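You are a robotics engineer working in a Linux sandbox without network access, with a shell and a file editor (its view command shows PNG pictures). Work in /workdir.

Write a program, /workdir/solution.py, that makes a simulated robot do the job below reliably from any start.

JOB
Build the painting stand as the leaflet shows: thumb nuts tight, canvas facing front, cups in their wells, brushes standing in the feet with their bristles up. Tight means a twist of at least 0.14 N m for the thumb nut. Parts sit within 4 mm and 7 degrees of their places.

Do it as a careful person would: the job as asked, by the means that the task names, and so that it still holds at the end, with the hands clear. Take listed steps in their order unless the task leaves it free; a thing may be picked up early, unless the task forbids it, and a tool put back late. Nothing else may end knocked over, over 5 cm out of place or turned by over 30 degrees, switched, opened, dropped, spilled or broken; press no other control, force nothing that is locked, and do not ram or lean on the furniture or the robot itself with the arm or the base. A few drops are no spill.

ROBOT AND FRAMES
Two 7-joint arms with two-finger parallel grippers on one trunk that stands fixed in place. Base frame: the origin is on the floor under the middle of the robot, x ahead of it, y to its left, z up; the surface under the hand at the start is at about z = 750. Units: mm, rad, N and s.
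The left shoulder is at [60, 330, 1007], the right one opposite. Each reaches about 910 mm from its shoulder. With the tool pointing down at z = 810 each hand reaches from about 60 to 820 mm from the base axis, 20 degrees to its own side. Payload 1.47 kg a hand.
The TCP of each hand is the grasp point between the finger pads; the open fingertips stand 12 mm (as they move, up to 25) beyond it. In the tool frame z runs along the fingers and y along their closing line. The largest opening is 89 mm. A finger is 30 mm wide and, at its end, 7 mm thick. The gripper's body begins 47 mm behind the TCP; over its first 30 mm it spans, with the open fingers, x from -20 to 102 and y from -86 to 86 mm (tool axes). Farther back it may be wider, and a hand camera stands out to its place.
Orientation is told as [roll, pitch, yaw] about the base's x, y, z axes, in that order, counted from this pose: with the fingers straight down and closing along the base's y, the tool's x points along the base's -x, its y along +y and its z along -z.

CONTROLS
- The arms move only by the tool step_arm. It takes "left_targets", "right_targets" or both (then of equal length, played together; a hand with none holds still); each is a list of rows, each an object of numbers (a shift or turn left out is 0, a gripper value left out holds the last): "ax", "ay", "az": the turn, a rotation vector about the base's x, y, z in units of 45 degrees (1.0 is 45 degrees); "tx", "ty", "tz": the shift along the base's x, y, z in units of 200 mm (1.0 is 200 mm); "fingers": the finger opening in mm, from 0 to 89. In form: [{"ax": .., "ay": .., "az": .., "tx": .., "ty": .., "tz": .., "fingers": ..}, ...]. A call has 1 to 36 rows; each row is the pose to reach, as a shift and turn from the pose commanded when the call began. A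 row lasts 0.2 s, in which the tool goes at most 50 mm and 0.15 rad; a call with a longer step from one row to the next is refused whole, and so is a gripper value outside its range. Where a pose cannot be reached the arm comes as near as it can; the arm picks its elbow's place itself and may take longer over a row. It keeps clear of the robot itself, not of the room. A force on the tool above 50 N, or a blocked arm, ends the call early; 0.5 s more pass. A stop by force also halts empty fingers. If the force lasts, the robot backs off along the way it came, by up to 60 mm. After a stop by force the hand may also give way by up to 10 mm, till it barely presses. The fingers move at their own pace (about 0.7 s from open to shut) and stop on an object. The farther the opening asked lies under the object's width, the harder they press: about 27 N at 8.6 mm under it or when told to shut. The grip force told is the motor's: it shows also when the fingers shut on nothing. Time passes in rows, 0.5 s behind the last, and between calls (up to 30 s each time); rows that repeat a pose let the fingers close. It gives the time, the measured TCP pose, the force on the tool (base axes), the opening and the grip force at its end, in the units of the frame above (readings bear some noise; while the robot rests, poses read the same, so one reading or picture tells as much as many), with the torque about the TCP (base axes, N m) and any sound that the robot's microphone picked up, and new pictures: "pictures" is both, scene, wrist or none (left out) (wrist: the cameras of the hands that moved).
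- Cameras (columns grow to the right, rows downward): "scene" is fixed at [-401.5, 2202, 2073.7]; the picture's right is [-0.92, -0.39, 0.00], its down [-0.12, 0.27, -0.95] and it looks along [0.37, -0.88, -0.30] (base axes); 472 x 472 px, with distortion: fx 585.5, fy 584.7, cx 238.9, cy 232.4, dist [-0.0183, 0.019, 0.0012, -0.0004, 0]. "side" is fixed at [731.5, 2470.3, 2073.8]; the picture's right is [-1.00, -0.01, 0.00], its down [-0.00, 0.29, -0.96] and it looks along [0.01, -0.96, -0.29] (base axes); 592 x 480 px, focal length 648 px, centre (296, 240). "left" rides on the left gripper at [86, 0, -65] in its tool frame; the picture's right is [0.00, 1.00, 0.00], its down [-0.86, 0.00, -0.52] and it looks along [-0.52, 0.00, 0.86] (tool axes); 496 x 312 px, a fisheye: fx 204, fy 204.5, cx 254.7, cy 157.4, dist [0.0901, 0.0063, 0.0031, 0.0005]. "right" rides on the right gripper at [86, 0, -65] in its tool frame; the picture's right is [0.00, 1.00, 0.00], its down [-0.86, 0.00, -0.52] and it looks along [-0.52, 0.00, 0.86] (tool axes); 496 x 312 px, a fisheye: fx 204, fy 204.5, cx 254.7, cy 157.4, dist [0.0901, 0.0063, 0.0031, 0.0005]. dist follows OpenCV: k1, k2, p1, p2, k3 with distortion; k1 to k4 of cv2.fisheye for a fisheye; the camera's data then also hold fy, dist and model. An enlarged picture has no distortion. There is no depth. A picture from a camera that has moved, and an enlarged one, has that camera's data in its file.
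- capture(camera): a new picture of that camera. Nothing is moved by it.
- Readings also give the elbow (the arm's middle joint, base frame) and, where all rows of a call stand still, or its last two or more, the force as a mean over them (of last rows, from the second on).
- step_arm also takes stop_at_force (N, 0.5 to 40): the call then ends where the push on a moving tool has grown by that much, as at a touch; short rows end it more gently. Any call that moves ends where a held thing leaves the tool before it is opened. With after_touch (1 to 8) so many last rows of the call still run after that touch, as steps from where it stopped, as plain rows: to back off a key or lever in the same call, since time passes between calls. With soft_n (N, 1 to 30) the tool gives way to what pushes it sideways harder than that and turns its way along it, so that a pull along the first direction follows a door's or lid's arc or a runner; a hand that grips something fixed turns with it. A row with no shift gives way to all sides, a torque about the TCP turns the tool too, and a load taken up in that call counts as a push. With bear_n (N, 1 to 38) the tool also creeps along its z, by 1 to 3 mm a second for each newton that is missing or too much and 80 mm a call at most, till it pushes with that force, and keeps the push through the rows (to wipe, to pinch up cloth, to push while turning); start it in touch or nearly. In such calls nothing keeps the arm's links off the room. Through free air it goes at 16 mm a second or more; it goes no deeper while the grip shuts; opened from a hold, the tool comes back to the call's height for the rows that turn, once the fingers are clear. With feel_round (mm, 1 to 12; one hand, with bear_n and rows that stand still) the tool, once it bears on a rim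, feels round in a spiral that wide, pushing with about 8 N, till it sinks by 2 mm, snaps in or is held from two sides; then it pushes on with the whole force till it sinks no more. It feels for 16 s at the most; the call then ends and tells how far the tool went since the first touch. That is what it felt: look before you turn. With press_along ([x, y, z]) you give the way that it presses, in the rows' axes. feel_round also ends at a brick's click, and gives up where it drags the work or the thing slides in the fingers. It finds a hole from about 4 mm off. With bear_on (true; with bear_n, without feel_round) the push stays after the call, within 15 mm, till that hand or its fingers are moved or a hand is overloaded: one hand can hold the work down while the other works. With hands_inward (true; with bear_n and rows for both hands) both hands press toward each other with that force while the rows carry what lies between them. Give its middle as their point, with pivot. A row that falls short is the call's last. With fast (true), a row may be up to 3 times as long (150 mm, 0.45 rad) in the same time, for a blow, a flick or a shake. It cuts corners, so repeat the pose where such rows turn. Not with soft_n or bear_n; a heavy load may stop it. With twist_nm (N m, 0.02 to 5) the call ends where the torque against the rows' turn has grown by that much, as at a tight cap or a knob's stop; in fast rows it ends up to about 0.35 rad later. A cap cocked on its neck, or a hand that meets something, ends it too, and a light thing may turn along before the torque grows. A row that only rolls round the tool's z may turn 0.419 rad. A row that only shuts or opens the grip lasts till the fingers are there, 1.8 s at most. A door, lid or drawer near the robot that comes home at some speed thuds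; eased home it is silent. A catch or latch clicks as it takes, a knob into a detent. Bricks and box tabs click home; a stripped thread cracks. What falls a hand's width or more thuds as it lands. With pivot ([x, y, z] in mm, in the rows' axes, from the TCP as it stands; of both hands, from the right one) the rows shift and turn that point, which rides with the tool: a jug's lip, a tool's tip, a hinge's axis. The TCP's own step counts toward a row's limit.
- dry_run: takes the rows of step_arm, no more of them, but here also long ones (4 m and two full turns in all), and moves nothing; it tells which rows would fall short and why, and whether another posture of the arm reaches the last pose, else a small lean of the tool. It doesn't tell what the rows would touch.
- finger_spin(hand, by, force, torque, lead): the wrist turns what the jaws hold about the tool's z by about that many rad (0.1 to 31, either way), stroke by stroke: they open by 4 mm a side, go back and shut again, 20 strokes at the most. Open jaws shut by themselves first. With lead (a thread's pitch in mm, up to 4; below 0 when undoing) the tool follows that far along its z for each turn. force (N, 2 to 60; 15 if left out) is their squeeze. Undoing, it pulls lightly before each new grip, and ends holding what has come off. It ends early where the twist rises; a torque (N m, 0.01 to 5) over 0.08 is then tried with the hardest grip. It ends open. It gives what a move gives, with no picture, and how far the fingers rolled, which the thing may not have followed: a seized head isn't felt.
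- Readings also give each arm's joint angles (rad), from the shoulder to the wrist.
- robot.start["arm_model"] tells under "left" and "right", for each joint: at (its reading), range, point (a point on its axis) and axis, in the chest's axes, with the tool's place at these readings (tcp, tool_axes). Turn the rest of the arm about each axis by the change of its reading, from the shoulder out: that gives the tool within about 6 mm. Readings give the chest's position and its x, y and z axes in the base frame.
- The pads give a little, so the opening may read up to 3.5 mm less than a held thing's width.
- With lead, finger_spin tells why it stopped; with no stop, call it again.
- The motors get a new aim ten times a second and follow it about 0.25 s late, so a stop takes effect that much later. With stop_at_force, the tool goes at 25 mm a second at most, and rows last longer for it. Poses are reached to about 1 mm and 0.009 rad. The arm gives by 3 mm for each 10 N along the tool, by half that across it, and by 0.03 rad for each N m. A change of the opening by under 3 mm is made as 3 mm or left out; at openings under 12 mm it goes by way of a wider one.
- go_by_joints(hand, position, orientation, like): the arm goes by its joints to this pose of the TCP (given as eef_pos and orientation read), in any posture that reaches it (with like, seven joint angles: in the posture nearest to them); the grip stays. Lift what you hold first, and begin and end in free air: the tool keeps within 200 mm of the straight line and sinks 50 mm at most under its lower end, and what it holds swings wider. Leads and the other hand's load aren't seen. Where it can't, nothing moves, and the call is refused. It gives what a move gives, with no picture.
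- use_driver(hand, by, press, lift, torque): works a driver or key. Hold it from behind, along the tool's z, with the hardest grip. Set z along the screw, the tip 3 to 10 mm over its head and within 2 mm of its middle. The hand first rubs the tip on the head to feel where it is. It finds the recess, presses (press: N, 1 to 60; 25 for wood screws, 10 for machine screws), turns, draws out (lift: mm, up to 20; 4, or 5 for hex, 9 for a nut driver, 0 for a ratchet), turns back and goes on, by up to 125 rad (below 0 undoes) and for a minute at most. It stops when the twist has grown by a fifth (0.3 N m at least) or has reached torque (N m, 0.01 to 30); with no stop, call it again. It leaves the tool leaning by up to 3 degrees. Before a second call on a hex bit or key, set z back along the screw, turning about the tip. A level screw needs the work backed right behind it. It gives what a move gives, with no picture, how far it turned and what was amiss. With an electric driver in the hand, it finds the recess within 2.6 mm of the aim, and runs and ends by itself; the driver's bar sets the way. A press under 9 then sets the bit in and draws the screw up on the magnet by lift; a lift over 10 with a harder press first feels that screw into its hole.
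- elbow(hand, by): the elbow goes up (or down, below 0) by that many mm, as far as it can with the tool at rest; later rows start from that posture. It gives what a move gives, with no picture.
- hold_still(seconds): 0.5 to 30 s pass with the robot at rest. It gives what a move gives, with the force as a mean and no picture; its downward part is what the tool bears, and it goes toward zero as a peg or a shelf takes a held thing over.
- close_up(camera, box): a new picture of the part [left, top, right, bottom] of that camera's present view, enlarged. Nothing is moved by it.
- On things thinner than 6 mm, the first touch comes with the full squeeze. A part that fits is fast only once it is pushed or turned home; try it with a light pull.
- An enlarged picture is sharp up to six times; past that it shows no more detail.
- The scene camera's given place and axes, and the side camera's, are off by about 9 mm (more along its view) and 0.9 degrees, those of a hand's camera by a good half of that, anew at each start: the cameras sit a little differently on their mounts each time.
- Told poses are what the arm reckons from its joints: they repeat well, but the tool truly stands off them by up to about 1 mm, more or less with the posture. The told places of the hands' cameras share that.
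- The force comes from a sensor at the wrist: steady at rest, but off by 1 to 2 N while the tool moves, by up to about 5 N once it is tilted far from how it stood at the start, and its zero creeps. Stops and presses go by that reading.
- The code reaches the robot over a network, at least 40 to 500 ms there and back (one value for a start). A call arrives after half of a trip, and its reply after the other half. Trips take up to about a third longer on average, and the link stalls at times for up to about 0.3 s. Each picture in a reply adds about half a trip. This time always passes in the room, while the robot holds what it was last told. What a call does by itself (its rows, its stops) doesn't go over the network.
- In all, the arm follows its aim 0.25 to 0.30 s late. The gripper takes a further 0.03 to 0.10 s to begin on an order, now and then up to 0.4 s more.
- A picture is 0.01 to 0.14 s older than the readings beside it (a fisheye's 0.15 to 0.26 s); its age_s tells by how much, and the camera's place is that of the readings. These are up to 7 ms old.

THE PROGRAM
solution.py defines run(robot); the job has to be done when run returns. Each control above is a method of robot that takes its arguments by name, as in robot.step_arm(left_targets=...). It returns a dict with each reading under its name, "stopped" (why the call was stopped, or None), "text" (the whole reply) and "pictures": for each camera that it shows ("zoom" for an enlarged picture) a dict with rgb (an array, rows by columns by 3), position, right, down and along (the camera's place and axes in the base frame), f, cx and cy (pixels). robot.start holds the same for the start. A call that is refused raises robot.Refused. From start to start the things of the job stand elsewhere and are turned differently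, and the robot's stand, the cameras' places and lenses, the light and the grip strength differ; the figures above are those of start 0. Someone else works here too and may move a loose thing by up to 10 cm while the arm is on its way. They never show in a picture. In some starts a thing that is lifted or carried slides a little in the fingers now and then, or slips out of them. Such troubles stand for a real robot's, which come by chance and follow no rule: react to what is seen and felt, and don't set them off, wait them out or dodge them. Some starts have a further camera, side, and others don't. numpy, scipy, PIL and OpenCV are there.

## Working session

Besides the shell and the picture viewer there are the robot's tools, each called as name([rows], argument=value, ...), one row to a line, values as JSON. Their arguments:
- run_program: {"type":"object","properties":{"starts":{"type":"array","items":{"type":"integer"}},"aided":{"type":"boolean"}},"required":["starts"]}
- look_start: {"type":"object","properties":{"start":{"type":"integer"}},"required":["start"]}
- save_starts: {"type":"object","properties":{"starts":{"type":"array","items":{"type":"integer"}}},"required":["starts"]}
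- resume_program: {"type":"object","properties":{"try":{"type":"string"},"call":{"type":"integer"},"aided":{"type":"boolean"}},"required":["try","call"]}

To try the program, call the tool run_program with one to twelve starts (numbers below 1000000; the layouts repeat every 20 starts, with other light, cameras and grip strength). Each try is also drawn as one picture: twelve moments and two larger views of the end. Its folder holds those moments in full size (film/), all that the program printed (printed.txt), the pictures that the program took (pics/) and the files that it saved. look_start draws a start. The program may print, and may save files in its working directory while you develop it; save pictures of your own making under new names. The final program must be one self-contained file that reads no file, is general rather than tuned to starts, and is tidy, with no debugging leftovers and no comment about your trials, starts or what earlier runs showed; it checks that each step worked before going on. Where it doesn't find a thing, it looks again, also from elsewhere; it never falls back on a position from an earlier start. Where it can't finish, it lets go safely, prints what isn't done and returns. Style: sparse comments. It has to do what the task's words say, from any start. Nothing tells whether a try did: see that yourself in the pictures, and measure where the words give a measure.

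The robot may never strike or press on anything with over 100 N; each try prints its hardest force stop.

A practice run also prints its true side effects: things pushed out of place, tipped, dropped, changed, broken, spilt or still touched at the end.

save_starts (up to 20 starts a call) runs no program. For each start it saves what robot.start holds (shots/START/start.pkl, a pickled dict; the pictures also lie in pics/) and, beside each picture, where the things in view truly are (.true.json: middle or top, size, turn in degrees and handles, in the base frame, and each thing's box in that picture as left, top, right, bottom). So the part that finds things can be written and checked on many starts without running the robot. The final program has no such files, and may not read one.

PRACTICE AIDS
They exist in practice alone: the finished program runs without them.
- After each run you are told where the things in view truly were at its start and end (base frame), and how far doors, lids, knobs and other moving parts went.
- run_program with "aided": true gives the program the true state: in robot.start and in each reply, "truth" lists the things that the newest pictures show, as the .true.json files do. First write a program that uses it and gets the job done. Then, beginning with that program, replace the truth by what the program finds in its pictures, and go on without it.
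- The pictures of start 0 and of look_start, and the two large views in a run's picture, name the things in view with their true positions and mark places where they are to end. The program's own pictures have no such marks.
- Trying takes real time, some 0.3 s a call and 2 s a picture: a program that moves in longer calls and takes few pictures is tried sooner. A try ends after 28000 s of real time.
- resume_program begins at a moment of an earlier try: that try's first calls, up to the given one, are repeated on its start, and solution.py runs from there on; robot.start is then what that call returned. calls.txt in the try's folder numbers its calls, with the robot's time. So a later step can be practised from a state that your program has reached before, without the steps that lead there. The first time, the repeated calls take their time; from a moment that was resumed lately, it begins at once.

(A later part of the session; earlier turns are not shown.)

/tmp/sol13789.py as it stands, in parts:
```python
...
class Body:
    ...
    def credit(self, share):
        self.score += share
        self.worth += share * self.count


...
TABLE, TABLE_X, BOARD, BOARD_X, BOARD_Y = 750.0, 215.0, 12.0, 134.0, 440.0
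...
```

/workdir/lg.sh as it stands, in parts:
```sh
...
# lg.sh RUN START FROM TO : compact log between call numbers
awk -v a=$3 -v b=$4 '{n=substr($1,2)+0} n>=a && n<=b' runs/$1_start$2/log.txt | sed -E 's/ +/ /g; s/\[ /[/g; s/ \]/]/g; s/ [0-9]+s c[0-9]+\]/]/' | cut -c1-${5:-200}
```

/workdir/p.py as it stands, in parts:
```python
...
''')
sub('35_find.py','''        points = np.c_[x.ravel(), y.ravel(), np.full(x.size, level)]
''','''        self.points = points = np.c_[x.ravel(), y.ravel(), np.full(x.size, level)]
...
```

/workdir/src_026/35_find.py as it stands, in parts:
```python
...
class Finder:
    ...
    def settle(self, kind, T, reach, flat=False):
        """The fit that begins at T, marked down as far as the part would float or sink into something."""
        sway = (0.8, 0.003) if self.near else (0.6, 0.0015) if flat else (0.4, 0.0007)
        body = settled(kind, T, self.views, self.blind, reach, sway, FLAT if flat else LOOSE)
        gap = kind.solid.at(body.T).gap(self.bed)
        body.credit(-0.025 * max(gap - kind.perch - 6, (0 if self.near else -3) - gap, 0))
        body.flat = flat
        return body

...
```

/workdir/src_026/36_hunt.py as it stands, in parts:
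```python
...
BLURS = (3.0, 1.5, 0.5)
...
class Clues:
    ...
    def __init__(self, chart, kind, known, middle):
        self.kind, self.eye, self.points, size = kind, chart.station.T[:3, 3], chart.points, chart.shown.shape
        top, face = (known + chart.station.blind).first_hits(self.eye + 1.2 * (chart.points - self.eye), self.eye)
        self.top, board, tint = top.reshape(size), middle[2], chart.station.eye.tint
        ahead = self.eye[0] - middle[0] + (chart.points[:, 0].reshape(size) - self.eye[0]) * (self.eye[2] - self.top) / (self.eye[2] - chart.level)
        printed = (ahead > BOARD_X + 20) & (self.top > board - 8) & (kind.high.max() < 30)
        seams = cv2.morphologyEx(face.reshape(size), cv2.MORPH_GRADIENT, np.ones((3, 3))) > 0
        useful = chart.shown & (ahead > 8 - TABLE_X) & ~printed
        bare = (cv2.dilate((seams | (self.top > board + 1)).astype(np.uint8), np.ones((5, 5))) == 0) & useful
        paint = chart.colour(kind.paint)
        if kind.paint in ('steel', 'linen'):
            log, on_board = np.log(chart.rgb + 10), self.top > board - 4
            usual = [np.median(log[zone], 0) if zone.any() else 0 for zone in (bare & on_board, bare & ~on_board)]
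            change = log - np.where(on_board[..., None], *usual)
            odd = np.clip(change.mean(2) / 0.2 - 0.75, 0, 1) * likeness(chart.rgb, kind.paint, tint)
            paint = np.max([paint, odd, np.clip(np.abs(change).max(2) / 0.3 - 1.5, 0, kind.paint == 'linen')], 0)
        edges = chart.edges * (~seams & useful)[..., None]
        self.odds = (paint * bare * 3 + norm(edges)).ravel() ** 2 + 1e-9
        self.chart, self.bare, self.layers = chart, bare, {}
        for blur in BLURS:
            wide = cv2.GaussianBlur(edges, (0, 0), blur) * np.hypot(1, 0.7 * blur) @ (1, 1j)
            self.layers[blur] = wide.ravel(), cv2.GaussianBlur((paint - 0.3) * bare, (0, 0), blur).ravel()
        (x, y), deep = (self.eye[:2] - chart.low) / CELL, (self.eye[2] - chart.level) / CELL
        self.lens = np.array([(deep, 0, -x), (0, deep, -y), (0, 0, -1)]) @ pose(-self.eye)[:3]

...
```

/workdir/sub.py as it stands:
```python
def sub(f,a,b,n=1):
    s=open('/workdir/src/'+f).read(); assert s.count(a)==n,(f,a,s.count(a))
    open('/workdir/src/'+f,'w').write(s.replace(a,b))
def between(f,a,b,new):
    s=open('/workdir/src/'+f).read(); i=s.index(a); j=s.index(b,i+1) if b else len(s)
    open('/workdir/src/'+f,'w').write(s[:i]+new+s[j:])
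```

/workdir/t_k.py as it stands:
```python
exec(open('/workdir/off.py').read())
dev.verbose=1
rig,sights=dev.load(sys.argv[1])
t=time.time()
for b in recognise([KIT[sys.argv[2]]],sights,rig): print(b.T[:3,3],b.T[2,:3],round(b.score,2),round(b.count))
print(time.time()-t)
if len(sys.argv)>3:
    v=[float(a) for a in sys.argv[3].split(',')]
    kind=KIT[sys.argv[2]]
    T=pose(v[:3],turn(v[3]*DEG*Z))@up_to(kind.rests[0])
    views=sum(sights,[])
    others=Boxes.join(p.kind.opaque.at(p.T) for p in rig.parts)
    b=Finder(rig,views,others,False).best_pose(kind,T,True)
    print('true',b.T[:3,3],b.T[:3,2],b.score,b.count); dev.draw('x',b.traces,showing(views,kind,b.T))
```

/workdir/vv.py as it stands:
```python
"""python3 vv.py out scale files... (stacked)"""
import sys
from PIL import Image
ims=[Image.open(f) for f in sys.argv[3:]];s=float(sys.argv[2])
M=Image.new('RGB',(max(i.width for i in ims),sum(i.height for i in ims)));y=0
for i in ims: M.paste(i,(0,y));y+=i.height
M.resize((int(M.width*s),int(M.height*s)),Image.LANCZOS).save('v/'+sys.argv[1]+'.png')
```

View /workdir/v/a.png

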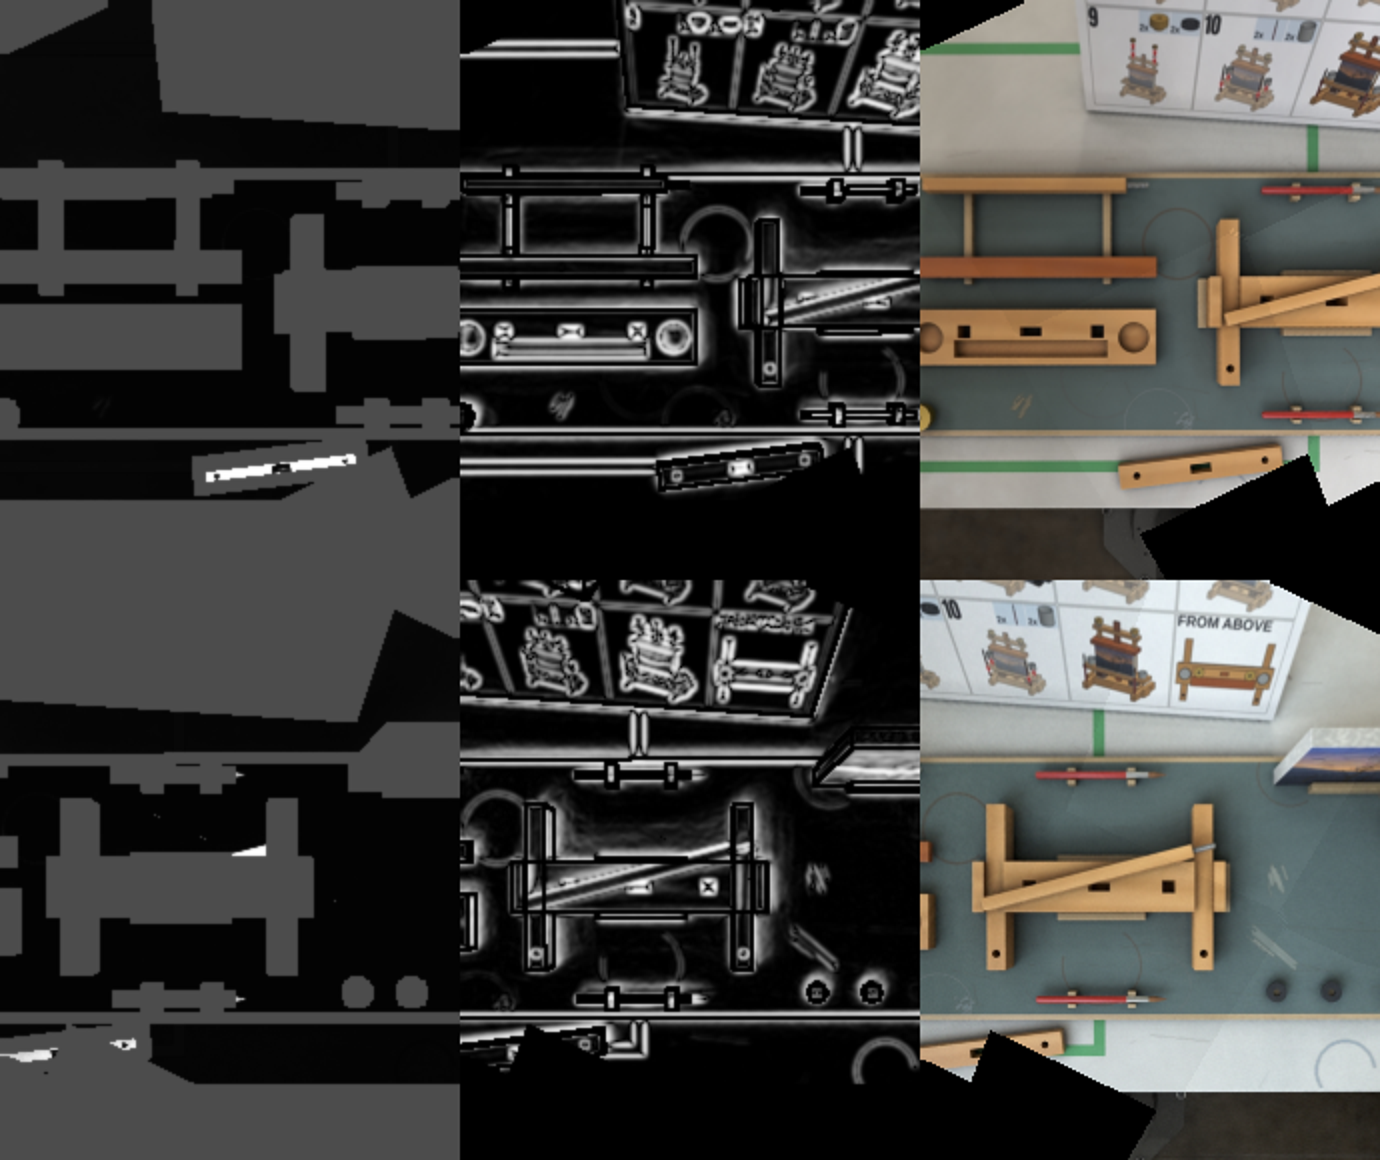

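```bash
cd /workdir && cat > e.py <<'E'
from sub import *
sub('36_hunt.py','''        self.chart, self.bare, self.layers = chart, bare, {}
        for blur in BLURS:
            wide = cv2.GaussianBlur(edges, (0, 0), blur) * np.hypot(1, 0.7 * blur) @ (1, 1j)
            self.layers[blur] = wide.ravel(), cv2.GaussianBlur((paint - 0.3) * bare, (0, 0), blur).ravel()
''','''        self.chart, self.bare, self.layers = chart, bare, {}
        for blur in BLURS:
            wide = cv2.GaussianBlur(edges, (0, 0), blur) * np.hypot(1, 0.7 * blur) @ (1, 1j)
            self.layers[blur] = [np.pad(layer[1:-1, 1:-1], 1).ravel()
                                 for layer in (wide, cv2.GaussianBlur((paint - 0.3) * bare, (0, 0), blur))]
''')
E
PYTHONPATH=. python3 e.py; for k in 2 3; do python3 t_k.py $(ls runs/026_start5/*survey* | sed -n ${k}p) post | cut -c1-220; done
```

```text
[0 0s c1] registered [-0.55  0.73 -0.02  1.31  3.2   0.7 ] 0.81 383.34
[0 0s c1] registered [-0.07  0.03  0.06 -0.85  0.7   0.88] 0.80 398.84
[0 0s c3]    try post 0 [654. -10. 773.] [651. -11. 779.] [ 0.96 -0.3  -0.01] 0.03 457.06 inf
[0 0s c3]    try post 0 [654. -26. 773.] [651. -28. 781.] [ 0.94 -0.34 -0.01] 0.02 465.50 inf
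[0 0s c5]    try post 1 [654. -10. 773.] [653. -11. 770.] [ 1.    0.05 -0.01] 0.10 443.39 inf
[0 0s c6]    try post 1 [654. -26. 773.] [650. -16. 779.] [ 1.   -0.   -0.02] 0.06 448.49 inf
[0 0s c9] hunt post [655.  13. 770.] 0.38 [652. -27. 776.] 0.36 [657. -20. 765.] 0.36 [526. -49. 797.] 0.35 [539. -94. 795.] 0.34 [535. -78. 802.] 0.34
[0 0s c9] stripes
[0 0s c10]    try post 2 [655.  13. 770.] [652.   1. 774.] [1.   0.01 0.  ] 0.20 444.61 inf
[0 0s c12]    try post 2 [652. -27. 776.] [651. -28. 784.] [-0.98  0.22  0.02] 0.04 446.51 inf
[0 0s c12]    try post 2 [657. -20. 765.] [654. -20. 766.] [ 1.   -0.08  0.01] -0.09 506.26 inf
[0 0s c12]    try post 2 [526. -49. 797.] [534. -77. 809.] [-0.03 -1.   -0.03] 0.81 400.13 16.86
[533.55 -77.02 808.99] [-0.03 -1.   -0.03] 0.81 400
[652.12   1.32 773.95] [1.   0.01 0.  ] 0.2 445
[653.35 -10.69 770.  ] [ 1.    0.05 -0.01] 0.1 443
[650.25 -15.81 778.94] [ 1.   -0.   -0.02] 0.06 448
[650.6  -27.63 784.27] [-0.98  0.22  0.02] 0.04 447
[651.42 -11.   779.17] [ 0.96 -0.3  -0.01] 0.03 457
[650.82 -27.79 780.64] [ 0.94 -0.34 -0.01] 0.02 465
[654.32 -19.55 766.46] [ 1.   -0.08  0.01] -0.09 506
11.559372186660767
[0 0s c1] registered [-0.03  0.18 -0.13 -0.47 -0.08 -0.  ] 0.81 383.60
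[0 0s c1] registered [ 0.03  0.11  0.02 -0.27  0.06  0.03] 0.80 398.84
[0 0s c1] registered [-0.61  0.53  0.63  2.26  3.36  1.05] 0.84 368.13
[0 0s c1] registered [-0.63  0.23 -0.03  1.99  2.96 -0.59] 0.82 217.24
[0 0s c1] registered [-0.06  0.17  1.46 -2.61  0.18  1.6 ] 0.79 366.10
[0 0s c2] registered [ 0.17 -0.13  0.38 -0.56 -0.78  1.21] 0.76 346.05
[0 0s c7]    try post 0 [ 655. -147.  773.] [ 654. -148.  777.] [ 0.95 -0.32  0.03] 0.06 1015.00 inf
[0 0s c7]    try post 0 [655. -97. 773.] [655. -98. 774.] [ 0.95 -0.3   0.02] 0.02 1123.92 inf
[0 0s c7]    try post 0 [ 410. -674.  761.] [ 412. -677.  762.] [ 0.99 -0.12  0.06] -0.04 353.32 inf
[0 0s c7]    try post 0 [654. -26. 773.] [653. -28. 776.] [ 0.96 -0.26  0.01] -0.01 1209.86 inf
[0 0s c8]    try post 0 [654. -10. 773.] [652. -12. 773.] [0.99 0.11 0.01] -0.23 1294.28 inf
[0 0s c11]    try post 1 [ 655. -147.  773.] [ 654. -160.  777.] [ 0.94 -0.33  0.02] 0.09 979.21 inf
[0 0s c15]    try post 1 [655. -97. 773.] [ 655. -100.  757.] [0.96 0.27 0.09] -0.10 727.08 inf
[0 0s c16]    try post 1 [ 410. -674.  761.] [ 405. -682.  762.] [ 1.   -0.02  0.01] 0.34 326.37 23.56
[0 0s c20]    try post 1 [654. -26. 773.] [650. -27. 762.] [0.74 0.67 0.05] -0.05 882.60 inf
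[0 0s c24]    try post 1 [654. -10. 773.] [650. -10. 763.] [0.75 0.67 0.03] 0.00 967.81 inf
[0 0s c25]    try post 1 [ 388. -674.  761.] [ 379. -681.  763.] [ 1. -0.  0.] 0.47 283.34 4.59
[0 0s c33] hunt post [658.  13. 762.] 0.60 [656.  -4. 768.] 0.57 [654. -12. 772.] 0.56 [655. -27. 770.] 0.56 [657. -73. 764.] 0.56 [654. -50. 773.] 0.55
[0 0s c33] stripes
[0 0s c36]    try post 2 [658.  13. 762.] [654.  -6. 756.] [-0.37 -0.93  0.01] 0.62 555.07 132.70
[0 0s c40]    try post 2 [656.  -4. 768.] [648.  -3. 768.] [ 0.72 -0.69 -0.02] 0.02 1023.85 inf
[0 0s c40]    try post 2 [654. -12. 772.] [652. -15. 773.] [0.99 0.1  0.14] -0.34 1179.28 inf
[0 0s c40]    try post 2 [655. -27. 770.] [656. -27. 769.] [-0.42  0.9   0.06] -0.07 984.36 inf
[0 0s c41]    try post 2 [657. -73. 764.] [655. -76. 764.] [-0.12  0.99  0.09] -0.21 1001.89 inf
[0 0s c41]    try post 2 [654. -50. 773.] [652. -52. 773.] [-0.74 -0.67  0.03] -0.22 1353.25 inf
[653.84  -6.08 756.45] [-0.37 -0.93  0.01] 0.62 555
[ 379.21 -680.82  762.69] [ 1. -0.  0.] 0.47 283
[ 405.16 -681.54  761.8 ] [ 1.   -0.02  0.01] 0.34 326
[ 654.15 -160.29  777.1 ] [ 0.94 -0.33  0.02] 0.09 979
[ 654.17 -147.88  777.04] [ 0.95 -0.32  0.03] 0.06 1015
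[655.01 -97.71 774.4 ] [ 0.95 -0.3   0.02] 0.02 1124
[648.18  -2.61 767.55] [ 0.72 -0.69 -0.02] 0.02 1024
[650.04 -10.33 763.03] [0.75 0.67 0.03] 0.0 968
[652.76 -27.51 775.65] [ 0.96 -0.26  0.01] -0.01 1210
[ 412.49 -677.1   762.02] [ 0.99 -0.12  0.06] -0.04 353
[650.46 -26.76 761.61] [0.74 0.67 0.05] -0.05 883
[654.93 -99.52 757.34] [0.96 0.27 0.09] -0.1 727
[655.89 -27.17 769.23] [-0.42  0.9   0.06] -0.07 984
[651.99 -52.07 773.24] [-0.74 -0.67  0.03] -0.22 1353
[651.91 -11.58 773.33] [0.99 0.11 0.01] -0.23 1294
[651.96 -14.76 773.24] [0.99 0.1  0.14] -0.34 1179
[655.23 -76.39 764.  ] [-0.12  0.99  0.09] -0.21 1002
40.679646492004395
```

```bash
cd /workdir && cat > e.py <<'E'
from sub import *
sub('36_hunt.py','''        edges = chart.edges * (~seams & useful)[..., None]
''','''        rim = (np.abs(np.abs(ahead) - BOARD_X + 3) < 8) & (self.top < board + 1)
        edges = chart.edges * (~seams & ~rim & useful)[..., None]
''')
sub('35_find.py','''        body.credit(-0.025 * max(gap - kind.perch - 6, (0 if self.near else -3) - gap, 0))
''','''        body.credit(-0.025 * max(gap - kind.perch - 6, -2 * gap if self.near else -3 - gap, 0))
''')
E
PYTHONPATH=. python3 e.py; for k in 2 3; do python3 t_k.py $(ls runs/026_start5/*survey* | sed -n ${k}p) post | cut -c1-220 | grep -E "hunt|post 2"; done; cat lost.py
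```

```text
[0 0s c9] hunt post [529. -57. 803.] 0.36 [535. -79. 804.] 0.35 [539. -95. 796.] 0.34 [528. -52. 800.] 0.34 [538. -90. 803.] 0.34 [527. -50. 805.] 0.34
[0 0s c10]    try post 2 [529. -57. 803.] [535. -81. 800.] [ 1.   -0.04 -0.  ] 0.88 382.05 15.63
[0 0s c34] hunt post [529. -58. 808.] 0.58 [528. -51. 798.] 0.53 [535. -80. 798.] 0.52 [539. -93. 796.] 0.52 [532. -71. 800.] 0.52 [534. -83. 813.] 0.52
[0 0s c38]    try post 2 [529. -58. 808.] [535. -81. 800.] [ 0.06  1.   -0.  ] 0.84 1072.96 64.49
exec(open('/workdir/off.py').read())
import re
def cases(run):
    out=[]
    for d in sorted(glob.glob(f'/workdir/runs/{run:03d}_start*'),key=lambda d:int(d.split('start')[1])):
        L=open(d+'/log.txt').read().splitlines()
        for k,l in enumerate(L):
            m=re.match(r'\[(\d+) .*?\] search (\w+) \[(.*)\]',l)
            if m:
                n=int(m[1]); nxt=min([int(x[1:].split()[0]) for x in L[k+1:] if re.match(r'\[\d+ .*?\] (=====|search)',x)]+[99999])
                fs=[f for f in sorted(glob.glob(d+'/k*_survey.pkl')) if n<int(f.split('/k')[-1][:4])<=nxt]
                fo=[x for x in L[k+1:] if ' found '+m[2] in x and int(x[1:].split()[0])<=nxt][:1]
                if fs: out.append((d.split('/')[-1][:3]+'_'+d.split('start')[1]+'_'+str(n),m[2],np.array(m[3].split(),float),fs,fo))
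    return out
def crop(views,spot,half=110,size=330):
    v=min(views,key=lambda v:np.abs(v.project(spot)[0]-248).max()+1e4*(apply(inv(v.station.T),spot)[2]<0))
    C=v.station.T; x,y=np.meshgrid(*[np.linspace(half,-half,size)]*2,indexing='ij')
    P=np.c_[x.ravel(),y.ravel(),0*x.ravel()]+spot; im=np.zeros((size*size,3),np.uint8);best=np.full(len(P),246.)
    for w in views:
        uv=w.project(P);d=np.abs(uv-248).max(1);ok=d<best
        im[ok]=w.sample(uv.reshape(size,size,2)).reshape(-1,3)[ok];best[ok]=d[ok]
    return im.reshape(size,size,3)
if __name__=='__main__':
    ims=[]
    for name,kind,near,fs,fo in cases(24):
        if fo and name not in sys.argv: continue
        print(name,kind,near,len(fs))
```

```bash
cd /workdir && for s in 2 6; do echo "--- $s"; awk '/===== ledge/{on=1} /===== .*(canvas|brush|cup)/{on=0} on' runs/026_start$s/log.txt | sed -E 's/ +/ /g; s/\[ /[/g; s/ [0-9]+s c[0-9]+\]/]/' | cut -c1-200; done
```

```text
--- 2
[719] ===== ledge
[719] plan ledge left direct cost 4.75 tip [-24. -9. 3.] w 7.50 pick z [0. 0. -1.] put z [0. -0. -1.] x [0. -1. 0.] up [0. 0. 1.] [0. -0. 1.]
[726] take ledge [1.06 0.46 -0.04 -2. -0.23 0.16] 0.98
[729] down None [-0.07 0.14 -0.5 0.99 2.23 0.04] [0. 0. -0.1]
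[730] gripped 7.20 [-0.1 -0.3 -0.1] [0.06 -0.02 0.01]
[731] lifted 7.20 [0. -0.1 -0.8] [0. 0.02 0. ]
[737] measure [0.95] ledge [-1. 0. -0.4 1.8 2. -0.7] 0.95 post [0. 0. -0. 0. 0. 0.] 0.00 post [0. 0. 0. 0. 0. 0.] 0.00 beam [0. 0. 0. 0. 0. 0.] 0.00 
[741] watched True [410.2 -54.3 1046.6] [0.95 0.15 -0.28]
[749] measure [0.96] ledge [0.1 0.1 0.6 0.4 3.6 0.6] 0.96 post [0.9 0.7 -0.1 -0.6 0.3 -5.9] 0.82 post [0.9 0.8 0.1 0.2 0.2 0.9] 0.87 beam [0.8 0.7 0.1 -0.5 0.2 -0.2] 0.72 [-1.2 -0.5 -0.1 -0.4 0.3 2.1]
[749] off [1.22 0.42 -0.27 0.87 0.42 -0.37] [0.8 -3.31 -2.66]
[757] measure [0.97] ledge [-0.1 -0.4 -0. 0.1 1.7 0.2] 0.97 post [-0.1 -0.3 0.1 -0.1 0.1 -0.3] 0.83 post [-0.2 -0.3 0.1 -0. 0. -0.5] 0.88 beam [-0.2 -0.3 0.1 -0.1 0.1 -0.3] 0.74 [-1.3 -0.5 0.2 -0.2 1.
[757] off [0.21 0.39 0.13 -0.21 0.39 0.04] [0.68 -4.98 -3.24]
[760] TROUBLE ledge the ledge is not between the fingers
[771] inspect ledge [-1.29 -0.42 -0.07 -3140.36 -16.89 -9.55] 0.25 0.25 False [0.01 -0. -1. ]
[771] search ledge [568.71 19.9 761.57]
[855] ===== ledge
[919] TROUBLE ledge no loose ledge is to be found
[919] ===== ledge
[983] TROUBLE ledge no loose ledge is to be found
[983] STOPPED the ledge could not be built in
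--- 6
[463] ===== ledge
[463] plan ledge left direct cost 5.56 tip [-24. -9. 3.] w 7.50 pick z [-0. 0. -1.] put z [0. 0. -1.] x [0. -1. -0.] up [-0. 0. 1.] [0. 0. 1.]
[469] take ledge [1.14 -1.09 -0.14 -1.19 0.07 1.64] 0.99
[472] down None [-0.21 -0.62 0.15 1.18 -2.07 -1.52] [0.2 0. -0.4]
[473] gripped 7.20 [-0.2 -0.1 -0.5] [0.02 -0.06 -0.03]
[474] lifted 7.20 [-0.2 -0.2 -1.8] [0. -0.01 0.02]
[480] measure [0.97] ledge [-0.6 -0. 0.1 -0.7 0.8 0.7] 0.97 post [0. 0. 0. 0. 0. 0.] 0.00 post [0. 0. 0. 0. 0. 0.] 0.00 beam [0. 0. 0. 0. 0. 0.] 0.00 
[484] watched True [540.7 -52.4 1061.1] [-0.55 0.55 -0.63]
[492] measure [0.96] ledge [-0.1 0.2 -0. -0.2 -0.1 0.6] 0.96 post [0. -1.2 -0.2 -0.2 0.9 -3.3] 0.67 post [0. -1.2 -0.4 0.2 0.7 0.7] 0.96 beam [-0.1 -1.2 -0.3 0.2 0.7 -0.1] 0.62 [1.2 -0.7 -1.6 -1.4 2.7
[492] off [0.54 -2.1 -0.72 0.32 -2.1 -0.21] [-3.91 3.19 -1.69]
[500] measure [0.96] ledge [-0.2 -0.2 0. 0.4 0.6 0.4] 0.96 post [-0.2 -0.2 0.2 0.5 -0.8 0.9] 0.67 post [-0.2 -0.3 0.2 0.3 -0.7 -0.4] 0.93 beam [-0.1 -0.2 0.2 0.4 -0.7 -0.1] 0.67 [1.3 -1. -1.2 -1. 2.5 
[500] off [0.39 -0.04 -0.5 0.1 -0.04 0.06] [-4.27 2.55 -2.17]
[503] TROUBLE ledge the ledge is not between the fingers
[514] inspect ledge [1.68 0.04 -0.52 3141.36 7.74 3.75] 0.19 0.22 False [0. 0. -1.]
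[514] search ledge [417.89 19.67 762.02]
[620] ===== ledge
[706] TROUBLE ledge no loose ledge is to be found
[706] ===== ledge
[792] TROUBLE ledge no loose ledge is to be found
[792] STOPPED the ledge could not be built in
```

```bash
cd /workdir && awk '/^#75[89] |^#76[01] /{on=1} /^#762 /{on=0} on' runs/026_start2/texts.txt | cut -c1-400 | head -60; python3 vv.py a 0.7 runs/026_start2/d0771_inspect.jpg runs/026_start6/d0514_inspect.jpg
```

```text
#758 hold_still {'seconds': 0.5}
clock: 978.6
left_eef_pos: [546.1, 11.0, 1028.4]
left_orientation: [-0.002, 0.002, 1.573]
left_wrist_force: [-0.1, 0.1, -0.9]
left_mean force: [-0.07, 0.1, -0.88]
left_ft_torque: [-0.03, -0.01, 0.0]
left_width: 7.2
left_grip_force: 19.9
left_joint angles: [0.744, 0.372, -0.211, 1.389, 0.079, 1.386, -1.037]
left_elbow: [181.0, 234.1, 1261.0]
right_eef_pos: [410.3, -54.3, 1046.6]
right_orientation: [1.285, -0.122, -1.374]
right_wrist_force: [4.7, 0.0, -2.0]
right_mean force: [4.68, -0.09, -1.88]
right_ft_torque: [0.09, -0.13, 0.18]
right_width: 88.7
right_grip_force: 0.0
right_joint angles: [0.813, -0.525, 0.08, 2.695, -1.815, 0.696, 0.476]
right_elbow: [-12.8, -400.9, 1287.1]
chest position: [-0.1, -0.1, 1007.1]
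chest axes: [[1.0, 0.0, 0.0], [0.0, 1.0, 0.0], [0.0, 0.0, 1.0]]
#759 hold_still {'seconds': 0.5}
clock: 979.7
left_eef_pos: [546.1, 11.0, 1028.4]
left_orientation: [-0.002, 0.002, 1.573]
left_wrist_force: [-0.1, 0.0, -0.8]
left_mean force: [-0.04, 0.07, -0.89]
left_ft_torque: [-0.02, 0.0, 0.0]
left_width: 7.2
left_grip_force: 20.7
left_joint angles: [0.744, 0.372, -0.211, 1.389, 0.079, 1.386, -1.037]
left_elbow: [181.0, 234.1, 1261.0]
right_eef_pos: [410.3, -54.3, 1046.6]
right_orientation: [1.285, -0.122, -1.374]
right_wrist_force: [4.6, -0.1, -1.9]
right_mean force: [4.67, -0.09, -1.9]
right_ft_torque: [0.09, -0.12, 0.2]
right_width: 88.7
right_grip_force: 0.2
right_joint angles: [0.813, -0.525, 0.08, 2.695, -1.815, 0.696, 0.476]
right_elbow: [-12.8, -400.9, 1287.1]
chest position: [-0.1, -0.1, 1007.1]
chest axes: [[1.0, 0.0, 0.0], [0.0, 1.0, 0.0], [0.0, 0.0, 1.0]]
#760 step_arm {'stop_at_force': 2.8}
clock: 986.1
left_eef_pos: [546.0, 11.1, 961.0]
left_orientation: [-0.002, 0.002, 1.573]
left_wrist_force: [-0.2, 0.0, 0.2]
left_ft_torque: [-0.02, -0.05, 0.0]
left_width: 0.0
left_grip_force: 15.8
left_joint angles: [0.74, 0.386, -0.195, 1.562, 0.079, 1.199, -1.038]
left_elbow: [183.9, 231.0, 1259.1]
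right_eef_pos: [410.3, -54.3, 1046.6]
right_orientation: [1.285, -0.122, -1.374]
right_wrist_force: [4.6, -0.2, -2.1]
right_ft_torque: [0.09, -0.15, 0.2]
right_width: 88.7
right_grip_force: 0.1
```

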